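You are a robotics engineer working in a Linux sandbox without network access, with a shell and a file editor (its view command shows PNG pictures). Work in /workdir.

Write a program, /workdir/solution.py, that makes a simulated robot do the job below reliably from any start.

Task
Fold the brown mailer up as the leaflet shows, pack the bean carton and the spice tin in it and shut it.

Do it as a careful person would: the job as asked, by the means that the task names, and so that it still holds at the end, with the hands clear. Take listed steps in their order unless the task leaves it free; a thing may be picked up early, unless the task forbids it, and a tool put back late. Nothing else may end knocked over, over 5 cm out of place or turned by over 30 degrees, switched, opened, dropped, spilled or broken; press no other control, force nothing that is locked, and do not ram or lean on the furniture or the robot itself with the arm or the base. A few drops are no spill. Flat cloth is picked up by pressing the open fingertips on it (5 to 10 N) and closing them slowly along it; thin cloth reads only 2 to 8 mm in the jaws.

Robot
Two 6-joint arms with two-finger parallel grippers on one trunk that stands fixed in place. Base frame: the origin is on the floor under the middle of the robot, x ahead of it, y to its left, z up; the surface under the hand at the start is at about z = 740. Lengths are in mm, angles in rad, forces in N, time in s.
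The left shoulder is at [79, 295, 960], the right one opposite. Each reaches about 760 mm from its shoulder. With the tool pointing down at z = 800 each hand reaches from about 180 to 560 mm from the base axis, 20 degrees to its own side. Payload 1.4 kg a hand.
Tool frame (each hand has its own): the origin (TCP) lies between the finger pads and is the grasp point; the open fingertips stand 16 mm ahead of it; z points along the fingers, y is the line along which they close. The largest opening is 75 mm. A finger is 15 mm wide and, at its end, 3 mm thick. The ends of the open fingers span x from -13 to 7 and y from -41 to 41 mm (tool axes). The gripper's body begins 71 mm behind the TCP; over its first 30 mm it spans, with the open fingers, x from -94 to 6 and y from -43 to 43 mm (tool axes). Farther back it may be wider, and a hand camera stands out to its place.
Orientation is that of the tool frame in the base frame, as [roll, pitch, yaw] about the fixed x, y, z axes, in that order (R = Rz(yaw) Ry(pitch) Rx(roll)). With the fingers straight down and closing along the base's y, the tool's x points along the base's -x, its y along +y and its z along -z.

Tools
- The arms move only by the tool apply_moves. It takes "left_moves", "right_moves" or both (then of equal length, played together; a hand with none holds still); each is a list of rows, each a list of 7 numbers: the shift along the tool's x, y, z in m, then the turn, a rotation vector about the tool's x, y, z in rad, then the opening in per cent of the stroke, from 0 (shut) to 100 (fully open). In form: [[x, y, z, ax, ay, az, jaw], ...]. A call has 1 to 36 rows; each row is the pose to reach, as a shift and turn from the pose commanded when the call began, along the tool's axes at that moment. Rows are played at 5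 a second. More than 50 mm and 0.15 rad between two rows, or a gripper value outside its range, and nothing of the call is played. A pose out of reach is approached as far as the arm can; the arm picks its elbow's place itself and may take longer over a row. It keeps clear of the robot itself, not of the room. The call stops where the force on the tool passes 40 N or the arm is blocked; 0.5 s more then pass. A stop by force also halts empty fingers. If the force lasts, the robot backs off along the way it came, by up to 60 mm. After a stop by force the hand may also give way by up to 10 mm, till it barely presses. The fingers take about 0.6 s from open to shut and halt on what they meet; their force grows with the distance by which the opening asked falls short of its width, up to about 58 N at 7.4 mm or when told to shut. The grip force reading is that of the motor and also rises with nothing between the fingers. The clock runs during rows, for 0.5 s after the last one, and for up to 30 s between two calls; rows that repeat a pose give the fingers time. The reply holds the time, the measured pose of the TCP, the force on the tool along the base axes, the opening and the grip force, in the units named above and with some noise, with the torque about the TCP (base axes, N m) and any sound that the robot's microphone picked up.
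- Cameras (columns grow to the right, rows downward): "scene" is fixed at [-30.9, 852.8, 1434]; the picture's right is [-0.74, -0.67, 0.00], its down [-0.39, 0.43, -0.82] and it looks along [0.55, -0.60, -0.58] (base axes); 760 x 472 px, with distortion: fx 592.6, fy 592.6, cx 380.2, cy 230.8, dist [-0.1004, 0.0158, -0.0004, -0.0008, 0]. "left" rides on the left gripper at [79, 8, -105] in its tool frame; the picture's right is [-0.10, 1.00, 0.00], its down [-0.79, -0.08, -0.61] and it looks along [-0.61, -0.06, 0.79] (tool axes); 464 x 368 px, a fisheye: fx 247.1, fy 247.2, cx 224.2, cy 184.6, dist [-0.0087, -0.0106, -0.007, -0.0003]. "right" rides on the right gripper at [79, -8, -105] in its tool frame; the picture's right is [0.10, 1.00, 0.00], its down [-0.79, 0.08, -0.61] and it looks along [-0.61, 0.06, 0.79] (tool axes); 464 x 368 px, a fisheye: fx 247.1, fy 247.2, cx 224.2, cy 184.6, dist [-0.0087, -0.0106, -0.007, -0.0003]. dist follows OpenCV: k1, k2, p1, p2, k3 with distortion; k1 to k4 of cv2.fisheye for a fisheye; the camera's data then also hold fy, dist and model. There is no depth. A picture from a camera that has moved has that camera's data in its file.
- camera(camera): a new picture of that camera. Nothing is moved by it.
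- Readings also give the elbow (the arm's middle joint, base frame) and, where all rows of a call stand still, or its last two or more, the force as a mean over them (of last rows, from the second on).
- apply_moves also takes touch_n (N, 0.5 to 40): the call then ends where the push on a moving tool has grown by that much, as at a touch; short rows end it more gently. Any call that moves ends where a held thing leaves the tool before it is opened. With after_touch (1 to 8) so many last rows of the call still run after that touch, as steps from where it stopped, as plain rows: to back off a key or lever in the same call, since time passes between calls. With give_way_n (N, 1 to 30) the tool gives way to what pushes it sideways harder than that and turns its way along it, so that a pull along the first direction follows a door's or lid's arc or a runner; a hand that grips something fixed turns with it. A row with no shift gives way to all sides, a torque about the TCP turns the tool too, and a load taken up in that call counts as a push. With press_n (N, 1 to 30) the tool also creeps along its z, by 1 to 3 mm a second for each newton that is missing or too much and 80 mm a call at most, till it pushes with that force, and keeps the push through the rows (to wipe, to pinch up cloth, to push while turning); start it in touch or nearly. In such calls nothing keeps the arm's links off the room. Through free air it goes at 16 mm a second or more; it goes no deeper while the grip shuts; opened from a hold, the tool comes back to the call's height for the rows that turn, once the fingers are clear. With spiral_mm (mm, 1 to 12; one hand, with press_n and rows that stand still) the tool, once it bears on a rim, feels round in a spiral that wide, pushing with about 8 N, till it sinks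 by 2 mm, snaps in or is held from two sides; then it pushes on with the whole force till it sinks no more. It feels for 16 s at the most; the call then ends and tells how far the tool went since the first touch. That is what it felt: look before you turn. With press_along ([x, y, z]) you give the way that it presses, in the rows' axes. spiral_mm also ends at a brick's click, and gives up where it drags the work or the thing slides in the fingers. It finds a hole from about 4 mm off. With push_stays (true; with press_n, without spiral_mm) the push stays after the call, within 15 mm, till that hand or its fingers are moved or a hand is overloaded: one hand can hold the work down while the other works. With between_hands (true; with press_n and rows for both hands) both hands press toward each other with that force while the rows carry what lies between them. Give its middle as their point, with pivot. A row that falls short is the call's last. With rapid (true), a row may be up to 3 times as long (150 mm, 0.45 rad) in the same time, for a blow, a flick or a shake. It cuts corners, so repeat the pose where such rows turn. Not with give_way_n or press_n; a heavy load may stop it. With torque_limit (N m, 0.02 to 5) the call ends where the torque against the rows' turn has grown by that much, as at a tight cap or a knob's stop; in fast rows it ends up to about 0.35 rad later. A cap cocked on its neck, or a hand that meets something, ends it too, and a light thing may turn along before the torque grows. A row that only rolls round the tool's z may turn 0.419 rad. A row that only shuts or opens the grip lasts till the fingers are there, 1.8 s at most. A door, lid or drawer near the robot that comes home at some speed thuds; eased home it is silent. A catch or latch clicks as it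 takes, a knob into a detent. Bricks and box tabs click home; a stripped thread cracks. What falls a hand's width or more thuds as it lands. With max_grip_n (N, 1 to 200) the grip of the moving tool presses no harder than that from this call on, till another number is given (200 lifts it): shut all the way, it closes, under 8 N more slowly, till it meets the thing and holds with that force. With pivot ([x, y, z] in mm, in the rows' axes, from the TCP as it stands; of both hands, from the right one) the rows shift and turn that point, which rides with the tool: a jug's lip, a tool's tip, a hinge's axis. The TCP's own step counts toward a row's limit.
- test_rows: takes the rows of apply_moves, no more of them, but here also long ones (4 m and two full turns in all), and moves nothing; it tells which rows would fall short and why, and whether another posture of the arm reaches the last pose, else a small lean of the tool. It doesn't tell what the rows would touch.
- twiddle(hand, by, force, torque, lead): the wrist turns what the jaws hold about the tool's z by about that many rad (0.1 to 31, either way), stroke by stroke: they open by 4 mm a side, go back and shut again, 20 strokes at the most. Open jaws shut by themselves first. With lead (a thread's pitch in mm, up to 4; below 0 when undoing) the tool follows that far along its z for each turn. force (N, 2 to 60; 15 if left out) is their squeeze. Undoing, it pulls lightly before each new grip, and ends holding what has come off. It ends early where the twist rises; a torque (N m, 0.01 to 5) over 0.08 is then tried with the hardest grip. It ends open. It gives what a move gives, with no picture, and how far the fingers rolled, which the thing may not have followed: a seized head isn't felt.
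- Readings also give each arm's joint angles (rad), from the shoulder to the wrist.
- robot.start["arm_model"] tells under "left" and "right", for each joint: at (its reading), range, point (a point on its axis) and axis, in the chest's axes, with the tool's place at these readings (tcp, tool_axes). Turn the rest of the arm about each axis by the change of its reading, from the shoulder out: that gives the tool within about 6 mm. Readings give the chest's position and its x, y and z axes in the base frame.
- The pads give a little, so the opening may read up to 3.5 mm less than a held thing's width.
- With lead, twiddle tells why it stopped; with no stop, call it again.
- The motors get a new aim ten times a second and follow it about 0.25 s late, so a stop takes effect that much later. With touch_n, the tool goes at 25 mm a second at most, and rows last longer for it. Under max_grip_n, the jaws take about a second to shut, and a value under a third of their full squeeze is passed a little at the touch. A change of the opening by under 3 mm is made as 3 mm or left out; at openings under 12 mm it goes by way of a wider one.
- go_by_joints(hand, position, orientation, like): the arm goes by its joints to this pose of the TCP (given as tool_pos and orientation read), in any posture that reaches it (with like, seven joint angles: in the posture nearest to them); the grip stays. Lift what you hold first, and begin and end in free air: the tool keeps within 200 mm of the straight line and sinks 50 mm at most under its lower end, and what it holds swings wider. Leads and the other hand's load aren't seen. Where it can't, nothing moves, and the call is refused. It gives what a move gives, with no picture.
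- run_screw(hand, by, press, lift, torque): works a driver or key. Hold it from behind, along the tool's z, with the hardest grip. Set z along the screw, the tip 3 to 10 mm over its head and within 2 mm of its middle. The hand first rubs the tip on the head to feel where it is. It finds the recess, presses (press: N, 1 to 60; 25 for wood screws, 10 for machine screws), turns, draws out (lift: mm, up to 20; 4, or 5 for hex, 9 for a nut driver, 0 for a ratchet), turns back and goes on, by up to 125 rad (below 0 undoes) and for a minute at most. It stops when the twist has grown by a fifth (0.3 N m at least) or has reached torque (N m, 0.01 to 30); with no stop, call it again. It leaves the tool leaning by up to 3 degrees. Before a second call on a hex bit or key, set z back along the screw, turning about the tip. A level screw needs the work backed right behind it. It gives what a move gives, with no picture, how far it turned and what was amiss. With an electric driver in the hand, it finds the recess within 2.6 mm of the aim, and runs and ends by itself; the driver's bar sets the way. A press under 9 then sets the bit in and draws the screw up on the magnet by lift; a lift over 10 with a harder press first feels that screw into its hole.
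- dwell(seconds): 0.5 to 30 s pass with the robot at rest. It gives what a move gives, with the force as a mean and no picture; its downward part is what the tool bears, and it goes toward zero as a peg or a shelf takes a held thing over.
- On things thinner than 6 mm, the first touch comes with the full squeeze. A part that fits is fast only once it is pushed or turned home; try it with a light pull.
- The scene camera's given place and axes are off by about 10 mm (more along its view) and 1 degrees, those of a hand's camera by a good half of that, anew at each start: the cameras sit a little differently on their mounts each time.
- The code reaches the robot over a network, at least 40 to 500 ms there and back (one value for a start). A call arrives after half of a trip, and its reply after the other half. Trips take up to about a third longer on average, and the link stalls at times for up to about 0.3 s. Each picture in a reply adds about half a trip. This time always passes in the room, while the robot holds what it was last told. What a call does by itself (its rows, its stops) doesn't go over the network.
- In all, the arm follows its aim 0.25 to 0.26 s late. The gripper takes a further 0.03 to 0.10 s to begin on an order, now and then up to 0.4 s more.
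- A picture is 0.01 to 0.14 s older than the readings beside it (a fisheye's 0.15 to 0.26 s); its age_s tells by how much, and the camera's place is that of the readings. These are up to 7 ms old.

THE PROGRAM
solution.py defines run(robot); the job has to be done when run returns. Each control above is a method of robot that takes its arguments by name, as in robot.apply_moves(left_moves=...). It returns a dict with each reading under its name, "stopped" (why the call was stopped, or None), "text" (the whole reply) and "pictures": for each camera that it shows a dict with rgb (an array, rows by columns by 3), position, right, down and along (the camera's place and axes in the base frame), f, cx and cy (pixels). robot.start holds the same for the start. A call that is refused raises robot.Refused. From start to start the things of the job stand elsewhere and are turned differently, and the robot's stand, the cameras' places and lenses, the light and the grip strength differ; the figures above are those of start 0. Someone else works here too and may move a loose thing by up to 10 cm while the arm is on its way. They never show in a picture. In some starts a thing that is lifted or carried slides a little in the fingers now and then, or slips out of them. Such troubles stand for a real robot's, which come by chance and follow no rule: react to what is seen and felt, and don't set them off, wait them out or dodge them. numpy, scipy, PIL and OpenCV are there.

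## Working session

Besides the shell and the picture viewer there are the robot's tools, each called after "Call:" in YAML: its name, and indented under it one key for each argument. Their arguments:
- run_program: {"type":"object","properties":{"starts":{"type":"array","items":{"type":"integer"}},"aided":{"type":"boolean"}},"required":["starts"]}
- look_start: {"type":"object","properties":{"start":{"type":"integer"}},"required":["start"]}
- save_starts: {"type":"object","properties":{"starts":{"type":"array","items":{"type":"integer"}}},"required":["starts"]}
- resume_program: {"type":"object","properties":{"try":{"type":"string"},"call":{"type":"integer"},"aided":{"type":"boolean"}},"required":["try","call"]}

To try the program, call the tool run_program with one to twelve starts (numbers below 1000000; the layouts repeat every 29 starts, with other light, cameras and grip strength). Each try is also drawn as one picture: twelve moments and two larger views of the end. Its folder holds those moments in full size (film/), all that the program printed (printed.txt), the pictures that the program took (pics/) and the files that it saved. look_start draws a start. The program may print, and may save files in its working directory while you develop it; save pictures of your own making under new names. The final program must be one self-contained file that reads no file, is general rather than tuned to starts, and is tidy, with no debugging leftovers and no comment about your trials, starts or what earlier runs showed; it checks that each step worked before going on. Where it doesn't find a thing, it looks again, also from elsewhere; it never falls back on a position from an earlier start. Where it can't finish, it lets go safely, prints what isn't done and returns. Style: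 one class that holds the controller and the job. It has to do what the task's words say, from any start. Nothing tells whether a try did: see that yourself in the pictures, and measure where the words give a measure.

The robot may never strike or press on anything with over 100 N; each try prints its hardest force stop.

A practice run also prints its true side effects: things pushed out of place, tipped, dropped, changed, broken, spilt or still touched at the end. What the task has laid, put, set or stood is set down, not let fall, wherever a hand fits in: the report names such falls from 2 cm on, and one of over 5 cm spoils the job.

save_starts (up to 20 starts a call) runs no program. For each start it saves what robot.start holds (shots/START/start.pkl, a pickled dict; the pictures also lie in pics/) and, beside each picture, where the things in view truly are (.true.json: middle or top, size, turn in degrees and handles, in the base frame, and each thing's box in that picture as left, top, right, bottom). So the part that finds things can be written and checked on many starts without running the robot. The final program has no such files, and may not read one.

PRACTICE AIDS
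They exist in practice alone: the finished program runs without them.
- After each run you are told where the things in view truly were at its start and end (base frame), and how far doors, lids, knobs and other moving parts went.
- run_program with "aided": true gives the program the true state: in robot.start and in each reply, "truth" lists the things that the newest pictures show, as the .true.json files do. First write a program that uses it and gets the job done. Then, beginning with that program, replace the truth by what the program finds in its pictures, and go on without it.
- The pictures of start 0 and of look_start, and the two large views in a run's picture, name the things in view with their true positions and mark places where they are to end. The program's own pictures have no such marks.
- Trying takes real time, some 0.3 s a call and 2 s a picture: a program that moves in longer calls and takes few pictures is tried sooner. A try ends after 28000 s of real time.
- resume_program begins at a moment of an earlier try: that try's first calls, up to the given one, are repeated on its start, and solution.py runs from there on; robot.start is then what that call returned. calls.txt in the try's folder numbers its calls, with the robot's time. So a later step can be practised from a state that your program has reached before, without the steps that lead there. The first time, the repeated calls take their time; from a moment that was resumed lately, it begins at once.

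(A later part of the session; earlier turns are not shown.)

```bash
cd /workdir; cat src/60_close.py src/70_steps.py
```

```text
    # ---- Packing

    def holding(self, place, grip):
        """The way of the open hand round an item at the place, with its lower fingertip on the table."""
        height = abs(grip[2, 1]) * STROKE / 2
        return Way(place[:3, :3] @ grip, place[:3, 3] + height * UP, np.zeros(3), STROKE)

    def handles(self, item, place, *grips):
        """Whether the hand can take the item from the place with one of the grips."""
        return any(all(self.reaches(item.hand, shifted(self.holding(place, grip), height * UP))
                       for height in (0, 70)) for grip in grips)

    def choose_grip(self, item, tilts):
        """Tool axes in the item's frame with which the hand can take it across its width, or None."""
        grips = (rz(flip) @ rx(lean) @ aim(0, tilt)
                 for lean, tilt, flip in product((0, 8, -8), tilts, (0, 180)))
        return next((grip for grip in grips if self.handles(item, self.places[item], grip)), None)

    def find(self, item):
        """Look for the item if its place is not known."""
        for hand in (item.hand, *HANDS):
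            if self.places[item] is None:
                views = self.look_around(hand, SURVEY[:2] + SURVEY[-1:])
                self.places[item] = self.locate(item, views, self.area)
        if self.places[item] is None:
            raise Snag(f'the {item.name} is not to be seen')

    def holds(self, item):
        return abs(self.read_gap(item.hand) - item.size[1]) < 7

    def pick(self, item, tilts):
        """Take the item with the fingers at one of the tilts; gives the grip."""
        hand = item.hand
        for _ in range(8):
            searched = self.places[item] is None
            self.find(item)
            place, grip = self.places[item], self.choose_grip(item, tilts)
            if grip is None:
                self.places[item] = None
                raise Snag(f'the {item.name} is out of reach')
            above = shifted(self.holding(place, grip), 60 * UP)
            self.jump(hand, above)
            self.play({hand: [above]}, hold=2, max_grip_n=200)
            seen = self.locate(item, [self.view(hand)], grown(covered([place], [footprint(item)]), 120))
            seen = self.places[item] = place if seen is None and searched else seen
            if seen is None:
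                continue
            if (seen[:3, 0] @ place[:3, 0]) < 0:
                seen = self.places[item] = nudged(seen, 0, 0, 180)
            if norm(seen[:3, 3] - place[:3, 3]) > 15 or abs(wrap(yaw_of(seen) - yaw_of(place))) > 8:
                continue
            if self.grasp(item, self.holding(seen, grip)):
                return grip
        raise Snag(f'the {item.name} cannot be picked up')

    def grasp(self, item, goal):
        """Come down round the item, making up for what the joints trail by, and lift it a little."""
        hand, way = item.hand, goal
        for height in (42, 33):
            self.play({hand: [shifted(way, height * UP)]}, hold=1)
            way = shifted(way, .8 * (goal.tip - apply(self.tool_pose(hand), TIP)) * (1, 1, 0))
        self.play({hand: [shifted(way, (item.size[2] - 8) * UP)]}, step=6, hold=1)
        if self.read_force(hand)[2] < 9:
            self.land(hand, way)
            self.play({hand: [shifted(way, 3 * UP)]})
            self.play({hand: [shifted(way, 3 * UP)._replace(gap=0)]}, hold=4, max_grip_n=item.squeeze)
            self.play({hand: [shifted(way, 25 * UP)._replace(gap=0)]}, step=8)
            if self.holds(item):
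                return True
            self.play({hand: [shifted(way, 6 * UP)._replace(gap=0), shifted(way, 6 * UP)]}, hold=2)
        self.play({hand: [shifted(way, 60 * UP)]}, max_grip_n=200)
        return False

    def make_sure(self, item):
        if not self.holds(item):
            self.places[item] = None
            raise Snag(f'the {item.name} has slipped from the fingers')

    def set_down(self, item, spot, grip):
        way = self.holding(spot, grip)
        self.play({item.hand: [shifted(way, 25 * UP)._replace(gap=0)]})
        self.make_sure(item)
        self.play({item.hand: [shifted(way, 4 * UP)._replace(gap=0)]}, step=6, hold=1)
        self.play({item.hand: [shifted(way, 4 * UP)]}, hold=3, max_grip_n=200)
        self.play({item.hand: [shifted(way, 70 * UP)]})
        self.places[item] = spot

    def overhang(self, item):
        """How far the held item's middle lies ahead of the fingertips, as the hand's camera sees it."""
        view, grip = self.view(item.hand), aim(0, item.tilt)
        held = inv(pose(grip, 3 * UP - grip @ TIP) @ self.arms[item.hand].mount)
        change, agreed = fit_edges([(likeness(view, item.colour), block(item))],
                                   lambda change: [(view.lens, [held @ twist(change)])],
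                                   vec(10, 1, 3, .08, .1, .02), (40, 24, 12, 6, 4))
        return change[0] if agreed > .25 else 0

    def stow(self, item):
        """Set the item that its hand holds down on the mailer's floor."""
        self.assign(item.hand)
        x, y, yaw = item.berth
        axes = rz(yaw) @ rx(item.lean) @ aim(0, item.tilt)
        tipped = 1 + item.size[1] / 2 * cos_sin(abs(item.lean))[1]
        self.jump(item.hand, self.way(axes, (np.sign(x) * 200, -30, 130)), 60)
        self.make_sure(item)
        x, y, _ = vec(x, y, 0) - rz(yaw)[:, 0] * self.overhang(item)
        tips = [vec(.8 * x, -36, 125), vec(.85 * x, -12, 90), vec(.95 * x, y - 10, 40)]
        above = [self.way(axes, tip) for tip in tips]
        self.work(*above, step=15)
        for tip in np.linspace(tips[-1], (x, y, 10 + tipped), 6):
            self.work(self.way(axes, tip), hold=1)
            self.make_sure(item)
            if self.read_force(item.hand)[2] > 11:
                break
        self.work(self.way(axes, tip - tipped * UP), step=4, hold=1)
        if self.holds(item) and self.tip(item.hand)[2] < 35:
            self.packed.add(item)
        self.let_go(item.size[1] + 8)
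        self.work(*above[::-1], step=15)

    # ---- Shutting

    def outside(self, flap, angle, gap, push=1, off=3.5):
        """A way with the front finger's tip at the outer face of a wing or of the tuck."""
        upright = max(0, cos_sin(angle)[0])
        lean = flap.lean * push * upright
        frame = panel_frames({**self.folds, 'lid': self.folds['lid'] + lean, flap.name: angle})[flap.name]
        lid = rx(90 + max(3, self.folds['lid']) + 9 * upright)
        inset = np.interp(angle, [24, 60, 100, 130], [0, 1, 1, .4]) * flap.inset
        spot = vec(*flap.spot, -off) - (0, inset, 0)
        return self.way(lid @ in_plane(np.interp(angle, [60, 130], flap.slants)),
                        apply(frame, spot) - lid[:, 2] * gap / 2,
                        flap.push * push * (frame[:3, 2] - .7 * (flap is WING) * upright * frame[:3, 0]), gap)

    def pinching(self, flap, angle):
        """A way with one fingertip on the flap, and the other one behind the lid."""
        frames = panel_frames({**self.folds, flap.name: angle})
        x, y, height = apply(inv(frames['lid']) @ frames[flap.name], (*flap.spot, 0))
        return self.way(frames['lid'][:3, :3] @ in_plane(flap.slants[1]),
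                        apply(frames['lid'], (x, y, height / 2)), gap=height + 3)

    def fold_flap(self, flap, target):
        """Sweep a flap of the lid in with one finger, then pinch it toward the lid with both."""
        def sweeping(angle, push, off=3.5):
            return self.outside(flap, angle, np.interp(angle, [30, 80], [0, 62]), push, off)

        rest = max(0, self.folds[('wing', self.mirror[0]) if flap is WING else flap.name])
        clear = sweeping(min(rest, 60), 0, 25 - min(rest, 60) / 5)
        self.jump(self.worker, shifted(clear, -50 * clear.axes[:, 2]))
        self.work(clear, step=15)
        angles = np.r_[min(rest, 96):121:12]
        for pair in np.array_split(angles, (len(angles) + 1) // 2):
            self.work(*[sweeping(a, ramp(a, rest, 18 + 3 * rest)) for a in pair], step=10, hold=1)
        for angle in np.linspace(130, target, 3):
            self.work(self.pinching(flap, angle), step=5, hold=2)

    def leave_flap(self, flap):
        clear = self.outside(flap, 60, 62, 0, 12)
        self.work(self.outside(flap, 125, 56, .5), hold=2, max_grip_n=200)
        self.work(self.outside(flap, 95, 62, 0), clear, step=12)
        self.work(shifted(clear, -70 * clear.axes[:, 2]))

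    def on_wing(self, lid, x=74, y=203, slant=74):
        """A way with the helping hand astride the lid, or the flat wing at its own side."""
        frame = panel_frames({**self.folds, 'lid': lid})['lid']
        axes = frame[:3, :3] if x < 100 else rx(90 + max(3, lid))
        return self.way(axes @ in_plane(-slant) @ rz(180), apply(frame, (-x, y, 0)), gap=50)

    def to_lid(self):
        return [self.on_wing(self.folds['lid'], *spot) for spot in ((180, 260, 50), (140, 230, 55), ())]

    def clamp_lid(self):
        ways = self.to_lid()
        self.jump(self.helper, ways[0])
        self.help(*ways, hold=1)
        self.help(ways[-1]._replace(gap=0), hold=3, max_grip_n=50)
        if not 1 < self.read_gap(self.helper) < 8:
            raise Snag('the fingers have missed the lid')
        self.pinned = .1

    def unclamp_lid(self):
        ways, self.pinned = self.to_lid(), None
        self.help(ways[-1]._replace(gap=0))
        self.help(ways[-1], hold=2, max_grip_n=200)
        self.help(*ways[::-1])

    def bend_lid(self, target, rest=6):
        """Bend the clamped lid forward, bearing down through it so that the box stays."""
        def bearing(lid):
            force = rx(90 + lid) @ vec(0, -9, np.interp(lid, [rest, target], [0, 3]))
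            return self.on_wing(lid)._replace(gap=0, force=self.box[:3, :3] @ force)

        self.help(*map(bearing, np.linspace(self.folds['lid'], target, 8)), step=8, hold=2)
        self.help(*map(bearing, np.linspace(target, rest, 6)), step=8)
        self.folds['lid'] = rest

    def spreading(self, angle, back=0, push=0):
        """A way with the inner finger at the inner face of the wing's free edge."""
        frames = panel_frames({**self.folds, WING.name: angle})
        axes = aim(120, 68)
        edge = apply(frames[WING.name], (149, 188, 1.5))
        outward = unit(axes[:, 1] * axes[0, 1])
        return self.way(axes, edge + (20 - back) * axes[:, 2] + 25 * outward, push * outward, 50)

    def spread_wings(self, target):
        """Bend both wings outward at once, so that they come to rest square."""
        def both(*poses):
            ways = {}
            for hand, side in zip(HANDS, (-1, 1)):
                self.assign(hand, side)
                ways[hand] = [self.spreading(*p) for p in poses]
            return ways

        for hand, ways in both((45, 60)).items():
            self.jump(hand, ways[0])
        self.play(both((45, 60), (112, 38), (112, 0)), hold=1)
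        for angle in (100, 94, target):
            self.play(both((angle, 0, .5)), step=6, hold=2)
        self.play(both((100, 0), (100, 38), (45, 60)), step=12)
        self.folds.update({('wing', side): 92 for side in SIDES})

    def cornering(self, lid, tuck, reach=36, ease=0):
        """A way with one fingertip on the tuck and the other one on the lid's back."""
        frames = panel_frames({**self.folds, 'back': 90, 'lid': lid, 'tuck': tuck})
        axes = rx(90 + .35 * max(lid, 10)) @ in_plane(np.interp(lid, [10, 60], [45, 25]))
        front, closing = apply(frames['tuck'], (0, 249.3 + reach, -2.5)), axes[:, 1]
        gap = ease + (apply(inv(frames['lid']), front)[2] + 1.5) / (closing @ frames['lid'][:3, 2])
        return self.way(axes, front - closing * gap / 2, gap=gap)

    def on_lid(self, lid, push=2):
        """A way with the open hand's rear fingertip on the lid, near its front edge."""
        axes = rx(110) @ in_plane(25)
        frame = panel_frames({**self.folds, 'back': 90, 'lid': lid})['lid']
        return self.way(axes, apply(frame, (0, 212, -2)) + axes[:, 1] * 35, -push * UP, 70)

    def back_box(self):
        """Set the left hand's fingertips behind the box, so that it cannot slide away."""
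        self.assign('left', -1)
        axes = aim(190, 40) @ rz(40)
        self.jump('left', self.way(axes, (40, 85, 95), gap=0))
        self.work(self.way(axes, (0, 77, 52)), self.way(axes, (0, 66, 52)), step=12)
        self.assign('right')

    def lead_tuck(self):
        """Bend the tuck in between two fingertips, and lower the lid till the tuck is in the box."""
        lid, tuck = self.folds['lid'], self.folds['tuck']
        if lid > SUNK:
            self.back_box()
        first = self.cornering(lid, tuck, ease=25)
        self.jump(self.worker, shifted(first, 25 * UP))
        self.work(first, step=15)
        for angles, ease in zip(np.linspace((lid, tuck), (30, 126), 4)[1:], (17, 8, 0)):
            self.work(self.cornering(*angles, ease=ease), step=8, hold=1)
        self.work(self.cornering(38, 126), step=8, hold=1)
        self.folds.update(lid=38, tuck=126)
        if lid <= SUNK:
            self.back_box()
        for angle in (46, 52, 58, 63, 68):
            self.work(self.cornering(angle, 126), step=8, hold=1)

    def press_lid(self):
        for angle, push in ((70, 2), (76, 2), (82, 2), (86, 3), (90, 4), (92, 5), (92, 7)):
            self.work(self.on_lid(angle, push), step=6, hold=1)
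        self.work(self.on_lid(85, 0), step=4, hold=2)
        self.work(self.on_lid(60, 0), hold=5)

    # ---- The steps of the leaflet

    def off(self, goal):
        """How far the mailer is from the goal, counting a degree as 3 mm."""
        return max(norm(goal[:3, 3] - self.box[:3, 3]), 3 * abs(wrap(yaw_of(goal) - yaw_of(self.box))))

    def laid_out(self):
        return self.off(self.station) < 18 and self.box[0, 3] > STATION - 8

    def lay_out(self):
        """Turn the blank so that its lid points to one hand and its front wall to the other."""
        self.clear_way()
        self.slide(self.station)

    def start_lid(self):
        self.assign(HANDS[self.side > 0], self.side)
        self.pin(PIN, 0, 35, 18)
        self.pry(across(0), (0, 310.5), (0, -1), (0, 61.7), 7, 1.6, 38, .7)
        self.folds['lid'] = 9
        self.unpin()

    def start_walls(self):
        """Bend the stiff creases of both long walls for the first time."""
        self.assign(HANDS[self.side > 0], self.side)
        flat = self.folds['front'] < 10
        self.pin(PIN, 0, -74 if flat else 35, 16)
        ways = [self.way(across(lean, 22), (0, y, z), gap=0) for lean, y, z in UNDER_LID]
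        self.jump(self.worker, ways[0])
        self.work(*ways, step=15)
        if flat:
            self.bend_front(55)
            self.unpin(65)
            self.help(self.way(PIN, (0, 25, 68)))
            self.pinned = self.bear_down(self.helper, self.way(PIN, (0, 35, 3)), 18)
        self.work(*[self.on_wall(1, a, force=np.interp(a, [12, 25], [0, 1]))
                    for a in range(14, 75, 6)], hold=2)
        self.folds.update(front=18, back=32, lid=24)
        self.work(self.on_wall(1, 20, 85, force=0), self.on_wall(1, 15, 150, force=0))
        self.unpin()

    def fold_back_wall(self):
        """Bend the back wall far over; the pin makes way for the lid while the wall is held down."""
        self.assign(HANDS[self.side > 0], self.side)
        self.pin(PIN, 0, -40, 17)
        self.raise_wall(1)
        push, self.pinned = self.pinned, None
        retreat = [self.way(PIN, (0, y, z)) for y, z in ((-42, 3), (-54, 14), (-98, 14))]
        self.help(*retreat, step=12)
        self.crease_wall(1)
        self.help(*retreat[::-1], retreat[0]._replace(force=-push * UP), step=12)
        self.pinned = push
        self.release_wall(1)
        self.folds.update({('back ear', side): -12 for side in SIDES}, lid=0)
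        self.unpin(45)

    def fold_front_wall(self):
        self.assign(HANDS[self.side < 0], self.side)
        self.pin(across(0, 22), 50, 20, 16)
        self.raise_wall(-1)
        self.crease_wall(-1)
        self.release_wall(-1)
        self.folds.update({('front ear', side): -28 for side in SIDES})
        self.unpin(20)

    def move_box(self, hand, side, goal):
        self.assign(hand, side)
        self.stand_by(self.helper)
        self.carry(goal)

    def take_side(self, side):
        """Put the working hand over a side wall and hold the floor down with the other one."""
        self.assign(HANDS[side > 0], side)
        self.pin(along(-10, 27), -37, -8, 20)

    def fold_ears(self, side):
        self.take_side(side)
        for end, name in ((1, 'back ear'), (-1, 'front ear')):
            if self.folds[name, side] < 75:
                self.fold_ear(end, 170 if end > 0 else 155)
                self.folds[name, side] = 84
        self.unpin(20)

    def start_side_wall(self, side):
        self.take_side(side)
        if not self.rolled(-side):
            for end in WALLS:
                self.draw_upright(end)
        self.pry(along(0, 25), (242, -8), (-1, 0), (103.3, 0), 7, 1.8, 40)
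        self.folds.update({('outer', side): 3, ('ridge', side): 12})
        self.unpin(20)

    def rolled(self, side):
        return self.folds['outer', side] > 80 and sum(map(self.folds.get, side_wall(side))) > 250

    def fold_side_wall(self, side):
        self.take_side(side)
        if self.rolled(side):
            self.jump(self.worker, self.way(along(0, 25), (100, -8, 110), gap=36))
            self.work(self.way(along(0, 25), (100, -8, 26)))
        else:
            self.roll_side()
        self.folds.update(dict.fromkeys([*side_wall(side), *ears(side), *WALLS.values()], 89.7))
        self.press_tabs(side)
        self.unpin(20)

    def pack(self, item):
        self.find(item)
        if self.choose_grip(item, [item.tilt]) is None:
            around = grown(covered([self.box], [PANELS['floor'][3]]), 110)
            self.park(item, np.minimum(depth_in(around == 0) - depth_in(around), self.table + 10))
        self.stand_by(HANDS[item.hand == 'left'])
        grip = self.pick(item, [item.tilt])
        origin, self.places[item] = self.places[item], None
        try:
            self.play({item.hand: [shifted(self.holding(origin, grip), 70 * UP)._replace(gap=0)]})
            self.stow(item)
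        except Snag:
            if self.holds(item):
                self.settle(item.hand)
                self.let_up(item.hand, 60)
                self.jump(item.hand, shifted(self.holding(origin, grip), 70 * UP)._replace(gap=0), 60)
                self.set_down(item, origin, grip)
            raise

    def stand_lid_up(self):
        self.assign('left', -1)
        self.clamp_lid()
        self.bend_lid(38)
        self.unclamp_lid()

    def fold_flaps(self):
        """Fold the left wing, and hold the lid by it while the right wing and the tuck are folded."""
        self.assign('left', -1)
        clamp = self.folds['wing', -1] < 60 and self.folds['tuck'] < 45
        if clamp:
            self.clamp_lid()
        self.fold_flap(WING, 160)
        self.work(self.pinching(CLAMP, 158), step=8)
        self.work(self.pinching(CLAMP, 170)._replace(gap=0), hold=4, max_grip_n=45)
        if self.read_gap('left') < 3.5:
            raise Snag('the fingers have lost the wing')
        self.folds['wing', -1] = 160
        if clamp:
            self.unclamp_lid()
        self.assign('right')
        self.pinned = .1
        for flap, target, rest in ((WING, 162, 100), (TUCK, 136, 75)):
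            if self.folds[flap.name] < rest - 13:
                self.fold_flap(flap, target)
                self.leave_flap(flap)
                self.folds[flap.name] = rest
        self.pinned = None
        self.stand_by('right')
        self.assign('left', -1)
        self.leave_flap(WING)
        self.folds['wing', -1] = 100

    def shut(self):
        self.stand_by('left')
        self.assign('right')
        if self.folds['lid'] < 60 or self.folds['lid'] + self.folds['tuck'] < 150:
            self.lead_tuck()
        else:
            self.jump(self.worker, self.on_lid(self.folds['lid'] - 20, 0))
        self.press_lid()
        self.let_up('left', 50)
        self.folds.update(lid=90, tuck=90)

    def steps(self):
        """The steps, each with whether it is done, what does it and the hinges that it bends."""
        folds = self.folds
        walls, wings = list(WALLS.values()), [('wing', side) for side in SIDES]
        top = ['lid', 'tuck', *wings]
        sided = any(folds['outer', side] > 45 for side in SIDES)
        upright = {wall: sided or folds[wall] > (
            68 if self.off(self.station) > 100 else 84 - 4 * self.tries[f'raise the {wall} wall'])
            for wall in WALLS.values()}
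        started = all(upright.values()) or (folds['front'] > 9 and folds['back'] > 19) or folds['back'] > 60
        lifted = started or self.height('tuck') > 14
        closed = folds['lid'] > SUNK
        flapped = folds['tuck'] > 62 and min(map(folds.get, wings)) > 80
        steps = [
            Step('lay the blank out', lifted or self.laid_out(), self.lay_out, []),
            Step('lift the lid', lifted, self.start_lid, ['lid']),
            Step('start the long walls', started, self.start_walls, [*walls, 'lid']),
            Step('raise the back wall', upright['back'], self.fold_back_wall, [*walls, 'lid']),
            Step('raise the front wall', upright['front'], self.fold_front_wall, walls),
            Step('turn the mailer', sided or self.off(self.bench) < 18,
                 partial(self.move_box, HANDS[self.side > 0], self.side, self.bench), walls)]
        steps += [Step(f'fold the {HANDS[side > 0]} ears in', min(map(folds.get, ears(side))) > 68,
                       partial(self.fold_ears, side), walls + ears(side)) for side in SIDES]
        for side in SIDES[::-1]:
            steps += [Step(f'lift the {HANDS[side > 0]} wall',
                           folds['outer', side] > 30 or self.height(('inner', side)) > 13,
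                           partial(self.start_side_wall, side), side_wall(side)[:2]),
                      Step(f'roll the {HANDS[side > 0]} wall in', self.rolled(side) and self.tabs[side] > 0,
                           partial(self.fold_side_wall, side), walls + ears(side) + side_wall(side))]
        steps.append(Step('set the box straight', closed or self.off(BERTH) < (35 if self.packed else 16),
                          partial(self.move_box, 'right', 1, BERTH), ['lid']))
        steps += [Step(f'pack the {item.name}', item in self.packed, partial(self.pack, item), ['lid'])
                  for item in ITEMS]
        return steps + [
            Step('stand the lid up', folds['lid'] > 0 or folds['wing', 1] > 20, self.stand_lid_up, ['lid']),
            Step('fold the flaps of the lid', closed or flapped, self.fold_flaps, top),
            Step('set the wings square', closed or max(map(folds.get, wings)) < 96,
                 partial(self.spread_wings, 88), top),
            Step('shut the lid', folds['lid'] > 84, self.shut, top)]

    def attempt(self, act, *arguments):
        """Try something; if it goes wrong, say so and get the hands free."""
        try:
            act(*arguments)
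        except (Snag, self.robot.Refused) as snag:
            print(f'Trouble: {snag}')
            self.withdraw()
            return False
        return True

    def advance(self, step):
        """Do the step, and look at what has come of it."""
        self.tries[step.name] += 1
        self.attempt(step.act)
        return any(self.attempt(self.inspect, step.hinges) for _ in range(3))

    def undone(self):
        return [step for step in self.steps() if not step.done]

    def run(self):
        if not any(self.attempt(self.survey) for _ in range(2)):
            print('Nothing is done: the blank has not been found.')
            return
        while self.undone():
            step = self.undone()[0]
            if self.tries[step.name] >= TRIES or not self.advance(step):
                print('Not done: ' + ', '.join(step.name for step in self.undone()) + '.')
                break
        for hand in HANDS:
            self.attempt(self.stand_by, hand)


def run(robot):
    Packer(robot).run()
```

```bash
cd /workdir; cat src/00_head.py src/30_motion.py
```

```text
"""Folds a roll-end mailer up from its flat blank, packs a carton and a tin in it and shuts it.

Lengths are in mm, forces in N, angles in degrees (joint angles in rad). The mailer's own frame
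lies on the table under the middle of its floor, y toward the lid and x toward its right side.
"""
import re
from collections import Counter, namedtuple
from contextlib import suppress
from copy import deepcopy
from functools import partial
from itertools import permutations, product
from types import SimpleNamespace

import cv2
import numpy as np
from numpy.lib.stride_tricks import sliding_window_view
from numpy.linalg import inv, norm
from scipy.linalg import block_diag
from scipy.ndimage import map_coordinates
from scipy.sparse.csgraph import shortest_path
from scipy.spatial import KDTree
from scipy.spatial.distance import cdist
from scipy.spatial.transform import Rotation

HANDS = ('left', 'right')
SIDES = (1, -1)
TABLE = 740.0
UP = np.array([0.0, 0.0, 1.0])
TIP = np.array([5.0, 0.0, 16.0])                    # the fingertips' middle in the tool frame
STROKE = 75.0
JOINTS = [0, 1, 3, 4, 5, 6]                         # the readings that belong to real joints
STIFFNESS = np.array([300, 330, 330, 16, 16, 9.0])  # N m per rad
FRICTION = np.radians([.07, .3, .17, .8, .8, .7])   # how far a joint trails its command
SAG = np.radians([0, 0, 0, .45, 0, -.15])
WRIST = np.array([[88, 0, -122, 18], [-45, 0, -235, 48], [-112, 0, -175, 33], [-44, 0, -80, 50]])
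TRUNK = 178                                         # the balls of WRIST stay ahead of this x
LEVERS = np.array([400, 350, 300, 200, 170, 110.0])  # how far a rad of each joint moves the hand
LINK_BALLS = np.array([(1.5, 50), (1.75, 53), (2, 66), (2.25, 58), (2.5, 50), (2.75, 52), (3, 47),
                       (4, 52), (5, 35)])           # place along the chain of joints, radius
HAND_BALLS = np.array([(-44, 0, -130, 32), (-68, 18, -86, 33), (-20, 18, -86, 33), (45, 0, -120, 16),
                       (84, 0, -120, 20), (-24, 10, -42, 28), (-6, 4, -10, 15), (3, 1, 10, 6.0)])
DETOURS = ((0, 40, 0), (0, 110, 0), (0, 200, 0), (50, 0, 0), (120, 0, 0), (120, 80, 0), (0, 0, 70),
           (0, 60, 150), (0, 160, 150))             # back along the fingers, up, outward
SHORTFALL = r'(left|right) hand out of reach.*?row (\d+).*?short by ([\d.]+) mm and ([\d.]+) rad'

Way = namedtuple('Way', 'axes tip force gap')


class Snag(Exception):
    """A step has not worked."""


def vec(*values):
    return np.array(values, float)


def unit(v):
    return np.asarray(v, float) / norm(v)


def cos_sin(degrees):
    return np.cos(np.radians(degrees)), np.sin(np.radians(degrees))


def wrap(degrees):
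    return (degrees + 180) % 360 - 180


def spin(vector):
    return cv2.Rodrigues(np.asarray(vector, float))[0]


def unspin(axes):
    return Rotation.from_matrix(axes).as_rotvec()


def rx(degrees):
    return spin([np.radians(degrees), 0, 0])


def ry(degrees):
    return spin([0, np.radians(degrees), 0])


def rz(degrees):
    return spin([0, 0, np.radians(degrees)])


def pose(axes=np.eye(3), origin=(0, 0, 0)):
    matrix = np.eye(4)
    matrix[:3, :3], matrix[:3, 3] = axes, origin
    return matrix


def flat_pose(x, y, yaw):
    return pose(rz(yaw), (x, y, TABLE))


def yaw_of(frame):
    return np.degrees(np.arctan2(frame[1, 0], frame[0, 0]))


def twist(six):
    return pose(spin(six[3:]), six[:3])


def untwist(frame):
    return np.r_[frame[:3, 3], unspin(frame[:3, :3])]


def hinged(point, axis, degrees):
    axes = spin(np.radians(degrees) * np.asarray(axis, float))
    return pose(axes, point - axes @ point)


def apply(frame, points):
    return np.asarray(points, float) @ frame[:3, :3].T + frame[:3, 3]


def aim(azimuth, tilt):
    """Tool axes whose fingers lean by tilt from straight down toward the azimuth."""
    return rz(azimuth) @ ry(-tilt) @ np.diag([-1.0, 1, -1])


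def shifted(way, step):
    return way._replace(tip=way.tip + step)


def blend(a, b, share):
    """The way that lies this share of the way from a to b."""
    return Way(a.axes @ spin(share * unspin(a.axes.T @ b.axes)),
               *(u + share * (v - u) for u, v in zip(a[1:], b[1:])))


def chain(arm, q):
    """The tool's pose at these joint angles, and the joints' axes and places."""
    frame, axes, points = np.eye(4), [], []
    for axis, point, angle in zip(arm.axes, arm.points, q - arm.zero):
        axes.append(frame[:3, :3] @ axis)
        points.append(apply(frame, point))
        frame = frame @ hinged(point, axis, np.degrees(angle))
    return frame @ arm.tool, np.array(axes), np.array(points)


def forward(arm, q):
    return chain(arm, q)[0]


def jacobian(frame, axes, points):
    return np.r_[np.cross(axes, frame[:3, 3] - points).T, axes.T]


def way_at(arm, q):
    frame = forward(arm, q)
    return Way(frame[:3, :3], apply(frame, TIP) + arm.shift, np.zeros(3), None)


def balls(arm, q, gap):
    """Middles and radii of balls that cover the arm, from the shoulder out to the fingertips."""
    frame, _, points = chain(arm, q)
    links = np.transpose([np.interp(LINK_BALLS[:, 0], range(6), values) for values in points.T])
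    half = HAND_BALLS + np.outer(HAND_BALLS[:, 2] > -50, (0, gap / 2, 0, 0))
    hand = np.r_[half, half * (1, -1, 1, 1)]
    return np.r_[links, apply(frame, hand[:, :3])] + arm.shift, np.r_[LINK_BALLS[:, 1], hand[:, 3]]


def inverse(arm, way, q=None):
    """Joint angles that put the fingertips at the way, if need be a little turned, or None."""
    origin = way.tip - way.axes @ TIP
    if q is None:
        bearing = np.arctan2(*(origin - arm.points[0])[1::-1])
        q = vec(bearing * arm.axes[0, 2], .7, 1.4, 1, 1.57, 0)
    low, high = arm.limits.T + arm.bias + [[.04], [-.04]]
    for count in range(70):
        frame, axes, points = chain(arm, q)
        weight = np.repeat([1, 200 if count < 40 else 25], 3)
        error = np.r_[way.tip - apply(frame, TIP), unspin(way.axes @ frame[:3, :3].T)]
        if norm(weight * error) < .05:
            return q
        slopes = jacobian(frame @ pose(origin=TIP), axes, points) * weight[:, None]
        urge = slopes.T @ (weight * error)
        free = ((q > low) | (urge > 0)) & ((q < high) | (urge < 0))
        step = np.linalg.solve((slopes * free).T @ (slopes * free) + 25 * np.eye(6), urge * free)
        q = np.clip(q + step * .4 / max(.4, np.abs(step).max()), low, high)
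    return q if norm(error[:3]) < 1.5 and norm(error[3:]) < .15 else None
class Packer:
    """The controller and the job."""

    def __init__(self, robot):
        self.robot = robot
        self.reply = robot.start
        self.arms = {hand: self.new_arm(hand) for hand in HANDS}
        self.box = BENCH
        self.folds = dict.fromkeys(HINGES, 0.0)
        self.places = {}
        self.table = self.area = self.edge = None
        self.room = np.full(PLAN.shape[:2], 99.0)
        self.tabs, self.packed = Counter(), set()
        self.pinned, self.tries = None, Counter()
        self.assign('right')

    # ---- Arms

    def new_arm(self, hand):
        model, chest = self.reply['arm_model'][hand], vec(*self.reply['chest position'])
        read, picture = self.read_pose(hand), self.reply['pictures'][hand]
        arm = SimpleNamespace(
            zero=np.array(model['at'])[JOINTS], limits=np.array(model['range'])[JOINTS],
            points=np.array(model['point'])[JOINTS] + chest,
            axes=np.array([unit(model['axis'][joint]) for joint in JOINTS]),
            tool=pose(orthonormal(np.transpose(model['tool_axes'])), model['tcp'] + chest),
            mount=inv(read) @ camera_pose(picture), grey=np.zeros(3),
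            lens=vec(picture['f'], picture['cx'], picture['cy'], *picture['dist']),
            bias=np.zeros(6), offset=np.zeros(3), shift=np.zeros(3), drift=np.zeros(6), told=read)
        arm.q = arm.pull = self.read_joints(hand)
        arm.way = Way(read[:3, :3], apply(read, TIP), np.zeros(3), STROKE)
        return arm

    def read_pose(self, hand):
        axes = Rotation.from_euler('xyz', self.reply[hand + '_orientation']).as_matrix()
        return pose(axes, self.reply[hand + '_tool_pos'])

    def read_joints(self, hand):
        return np.array(self.reply[hand + '_joint angles'])[JOINTS]

    def read_force(self, hand):
        return np.array(self.reply.get(hand + '_mean force', self.reply[hand + '_wrist_force']))

    def read_gap(self, hand):
        return self.reply[hand + '_finger_gap']

    def tool_pose(self, hand):
        """Where the tool truly is, as far as is known."""
        arm = self.arms[hand]
        return pose(origin=arm.shift) @ forward(arm, self.read_joints(hand) + arm.bias)

    def call(self, control, **arguments):
        self.reply = getattr(self.robot, control)(**arguments)
        self.tabs[self.mirror[0]] += self.reply['text'].count('click')
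        return self.reply

    def picture(self, camera):
        return self.robot.camera(camera=camera)['pictures'][camera]

    def reaches(self, hand, way, margin=.2):
        """Whether the hand gets to the way well within its joints' ranges and off the trunk."""
        arm = self.arms[hand]
        if ((WRIST[:, :3] - TIP) @ way.axes[0] + way.tip[0] - WRIST[:, 3]).min() < TRUNK:
            return False
        way = shifted(way, 12 * unit(way.tip - arm.points[1]))
        q = inverse(arm, way)
        return (q is not None and np.abs(arm.limits.T - q).min() > margin
                and norm(way_at(arm, q).axes - way.axes) < .01)

    def command(self, arm, way):
        """The pose to ask of the soft joints so that the tips get to the way with its force."""
        q = inverse(arm, way, arm.q)
        if q is None:
            raise Snag('a pose is out of reach')
        wrench = np.r_[way.force, np.cross(way.axes @ TIP, way.force)]
        pull = q + jacobian(*chain(arm, q)).T @ wrench / 1000 / STIFFNESS
        arm.drift = np.clip(arm.drift + (pull - arm.pull) / (.4 * FRICTION), -1, 1)
        arm.q, arm.pull, arm.way = q, pull, way
        return forward(arm, pull - arm.bias + SAG + FRICTION * arm.drift)

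    def settle(self, hand):
        """Take the place where the hand has got to as its aim."""
        arm = self.arms[hand]
        arm.q = arm.pull = self.read_joints(hand) + arm.bias
        arm.way = shifted(way_at(arm, arm.q), -arm.shift)._replace(gap=arm.way.gap)

    def legs(self, ways):
        """Per leg of the ways, each moving hand's aim; a pin answers the working hand's push."""
        last = {hand: self.arms[hand].way for hand in HANDS}
        for index in range(max(map(len, ways.values()))):
            leg = {}
            for hand, path in ways.items():
                way = path[min(index, len(path) - 1)]
                leg[hand] = way._replace(tip=way.tip - self.arms[hand].shift,
                                         gap=last[hand].gap if way.gap is None else way.gap)
            if self.pinned and self.helper not in ways:
                answer = leg[self.worker].force * [-.6, -.6, 0] - self.pinned * UP
                leg[self.helper] = last[self.helper]._replace(force=answer)
            last.update(leg)
            yield leg

    def play(self, ways, step=30, hold=0, **options):
        """Move the hands through their ways together, by at most step a row."""
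        rows = []
        for leg in self.legs(ways):
            starts = {hand: self.arms[hand].way for hand in leg}
            count = max(max(norm(b.tip - a.tip) / step, norm(unspin(a.axes.T @ b.axes)) / .13,
                            norm(b.force - a.force) / 5, .5)
                        for a, b in zip(starts.values(), leg.values()))
            for share in np.linspace(0, 1, int(np.ceil(count - .01)) + 1)[1:]:
                row = {}
                for hand in leg:
                    way = blend(starts[hand], leg[hand], share)
                    row[hand] = self.command(self.arms[hand], way), way.gap
                rows += self.bridge(rows[-1] if rows else None, row)
        rows += rows[-1:] * hold
        for _ in range(12):
            rows = self.bridge(None, rows[0]) + rows[1:]
            rows = rows[self.send(rows[:36], options):]
            if not rows:
                return
        raise Snag('a pose is out of reach')

    def bridge(self, before, row):
        """The row, after as many rows as the controller needs between it and the one before."""
        starts = {hand: before[hand][0] if before else self.arms[hand].told for hand in row}
        steps = {hand: untwist(inv(starts[hand]) @ row[hand][0]) for hand in row}
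        count = 1 + int(max(max(norm(s[:3]) / 48, norm(s[3:]) / .145) for s in steps.values()))
        return [{hand: (starts[hand] @ twist(steps[hand] * index / count), row[hand][1])
                 for hand in row} for index in range(1, count + 1)]

    def send(self, rows, options):
        """Play rows of poses and gaps; gives how many were played."""
        poses = {hand: [self.arms[hand].told] + [row[hand][0] for row in rows] for hand in rows[0]}
        reply = self.call('apply_moves', **options, **{
            hand + '_moves': [[*untwist(inv(poses[hand][0]) @ row[hand][0]) / np.repeat([1000, 1], 3),
                               np.clip(100 * row[hand][1] / STROKE, 0, 100)] for row in rows]
            for hand in poses})
        if reply['stopped']:
            for hand in HANDS:
                self.arms[hand].told = self.read_pose(hand)
            slipped = re.search(r'row (\d+).*held thing left', reply['text'])
            if not slipped:
                raise Snag(reply['stopped'])
            return max(1, int(slipped[1]))
        count, lacks = len(rows), dict.fromkeys(poses, 0)
        for hand, row, mm, rad in re.findall(SHORTFALL, reply['text']):
            count, lacks[hand] = int(row), float(mm) + 200 * float(rad)
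        for hand in poses:
            before, step = poses[hand][count - 1], untwist(inv(poses[hand][count - 1]) @ poses[hand][count])
            share = 1 - lacks[hand] / (norm(step[:3]) + 200 * norm(step[3:]) + 1e-6)
            self.arms[hand].told = before @ twist(max(0, share) * step)
        if count == len(rows) and max(lacks.values()) > 20:
            raise Snag('a pose is out of reach')
        return count

    def surfaces(self):
        """Points all over the mailer and the items, as they are known to stand."""
        points = [apply(self.box, placed(FACES, list(panel_frames(self.folds).values())))]
        return np.concatenate(points + [apply(place, block(item).points)
                                        for item, place in self.places.items() if place is not None])

    def clearance(self, hand, load):
        """A function that tells how near the arm comes to anything at given joint angles."""
        arm, other = self.arms[hand], self.arms[HANDS[hand == 'left']]
        others, sizes = balls(other, other.q, other.way.gap)
        things = KDTree(self.surfaces())

        def at(q):
            middles, radii = balls(arm, q, arm.way.gap)
            radii[-1] += load
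            gaps = np.minimum(things.query(middles)[0], (cdist(middles, others) - sizes).min(1))
            x, _, z = middles[6:].T
            near = [z - TABLE, np.hypot(np.maximum(x - 157, 0), np.maximum(z - 1000, 0)),
                    lookup(self.room, cells(middles[6:]), 99) + np.maximum(z - TABLE - 300, 30)]
            gaps[6:] = np.min([gaps[6:], *near], 0)
            return (gaps - radii).min()

        return at

    def find_path(self, hand, way, load):
        """Joint angles that lead to the way, the shortest of the paths that keep best clear."""
        arm, clearance = self.arms[hand], self.clearance(hand, load)
        nodes = [arm.q, inverse(arm, shifted(way, -arm.shift))]
        if nodes[1] is None:
            raise Snag('a pose is out of reach')
        tried = {}
        while True:
            lengths = cdist(nodes * LEVERS, nodes * LEVERS) + 1
            for edge, cost in tried.items():
                lengths[edge] = lengths[edge[::-1]] = lengths[edge] + cost
            before = shortest_path(lengths, indices=1, return_predecessors=True)[1]
            edges = [(0, before[0])]
            while edges[-1][1] != 1:
                edges.append((edges[-1][1], before[edges[-1][1]]))
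            fresh = [edge for edge in edges if edge not in tried]
            for a, b in fresh:
                steps = np.linspace(nodes[a], nodes[b], 2 + int(lengths[a, b] / 20))
                cramps = [max(0, 22 - clearance(q)) ** 2 for q in steps]
                tried[a, b] = tried[b, a] = np.mean(cramps) * lengths[a, b] / 8
            if len(nodes) == 2 and tried[0, 1] > 30:
                nodes += self.detours(arm, nodes)
            elif not fresh:
                return np.concatenate([
                    np.linspace(nodes[a], nodes[b], 2 + int(norm((nodes[a] - nodes[b]) * LEVERS) / 32))[1:]
                    for a, b in edges])

    def detours(self, arm, ends):
        """Joint angles with the hand drawn back, up or to its own side from both ends of a move."""
        nodes, side = [], vec(0, np.sign(arm.points[0, 1]), 0)
        for q in (*ends, np.mean(ends, 0)):
            way = way_at(arm, q)
            nodes += [inverse(arm, shifted(way, up * UP - back * way.axes[:, 2] + out * side), q)
                      for back, up, out in DETOURS]
            nodes += [np.clip(q - rise * vec(0, .3, .3, -.3, 0, 0), *(arm.limits + (.15, -.15)).T)
                      for rise in (1, 2)]
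        return [q for q in nodes if q is not None]

    def jump(self, hand, way, load=0):
        """Go to a way through free air, with a load that reaches this far round the fingertips."""
        arm = self.arms[hand]
        gap = arm.way.gap if way.gap is None else min(way.gap, arm.way.gap)
        path = [way_at(arm, q)._replace(gap=gap) for q in self.find_path(hand, way, load)]
        self.play({hand: path + [way]}, step=45)

    def withdraw(self):
        """Ease off, let go and draw the hands back along their fingers, the working one first."""
        for hand in (self.worker, self.helper):
            self.settle(hand)
            arm, gap = self.arms[hand], self.read_gap(hand)
            way = shifted(arm.way, arm.shift)._replace(gap=min(STROKE, gap + 26) if gap > 1.5 else 0)
            with suppress(Snag):
                self.play({hand: [way]}, hold=2, max_grip_n=200)
                for distance in (50, 80, 110)[:1 if way.tip[2] > TABLE + 90 else 3]:
                    self.play({hand: [shifted(way, distance * (.3 * UP - way.axes[:, 2]))]}, step=20)
            self.pinned = None
        for hand in HANDS:
            self.settle(hand)

    # ---- Moves in the mailer's frame

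    def assign(self, worker, side=1):
        """Name the working hand; with side -1 all ways are mirrored to the mailer's left."""
        self.worker, self.helper = worker, HANDS[worker == 'left']
        self.mirror = vec(side, 1, 1)

    def way(self, axes, tip, force=(0, 0, 0), gap=None):
        frame = self.box[:3, :3] * self.mirror
        return Way(frame @ axes * self.mirror[[1, 0, 2]], apply(self.box, tip * self.mirror),
                   frame @ force, gap)

    def work(self, *ways, **options):
        self.play({self.worker: ways}, **options)

    def help(self, *ways, **options):
        self.play({self.helper: ways}, **options)

    def let_go(self, gap):
        """Open the working hand where it is."""
        arm = self.arms[self.worker]
        self.work(shifted(arm.way, arm.shift)._replace(gap=gap), hold=2, max_grip_n=200)

    def tip(self, hand):
        return apply(inv(self.box) @ self.tool_pose(hand), TIP) * self.mirror

    def land(self, hand, way):
        """Lower the fingertips onto the surface on which the way lies, and learn their height."""
        self.play({hand: [way._replace(tip=way.tip + 7 * UP)]})
        for depth in range(-3, 16, 2):
            self.play({hand: [way._replace(tip=way.tip - depth * UP)]}, step=3, hold=1)
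            height = apply(self.tool_pose(hand), TIP)[2] - way.tip[2]
            push = self.read_force(hand)[2]
            if push > 9 or (push > 4.5 and height + depth > 2.5):
                self.arms[hand].shift = self.arms[hand].shift - (height + .07 * push) * UP
                return
        raise Snag('the fingers have met no surface')

    def bear_down(self, hand, way, push):
        """Press the fingertips on a surface; gives the force to ask for that push."""
        arm = self.arms[hand]
        self.land(hand, way)
        self.settle(hand)
        anchor = arm.way._replace(tip=arm.way.tip + arm.shift)
        self.play({hand: [anchor._replace(force=-.6 * push * UP)]}, hold=1)
        asked = push * np.clip(.6 * push / max(self.read_force(hand)[2], 1), .5, 1.5)
        self.play({hand: [anchor._replace(force=-asked * UP)]}, hold=1)
        return asked

    def pin(self, axes, x, y, push=20):
        """Hold the mailer's floor down with the helping hand while the other one works."""
        self.jump(self.helper, self.way(axes, (x, y, 50), gap=0))
        self.pinned = self.bear_down(self.helper, self.way(axes, (x, y, 3)), push)

    def let_up(self, hand, height=25):
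        arm = self.arms[hand]
        eased = arm.way._replace(tip=arm.way.tip + arm.shift, force=np.zeros(3))
        self.play({hand: [eased, eased._replace(tip=eased.tip + height * UP)]})

    def unpin(self, height=25):
        self.pinned = None
        self.let_up(self.helper, height)
```

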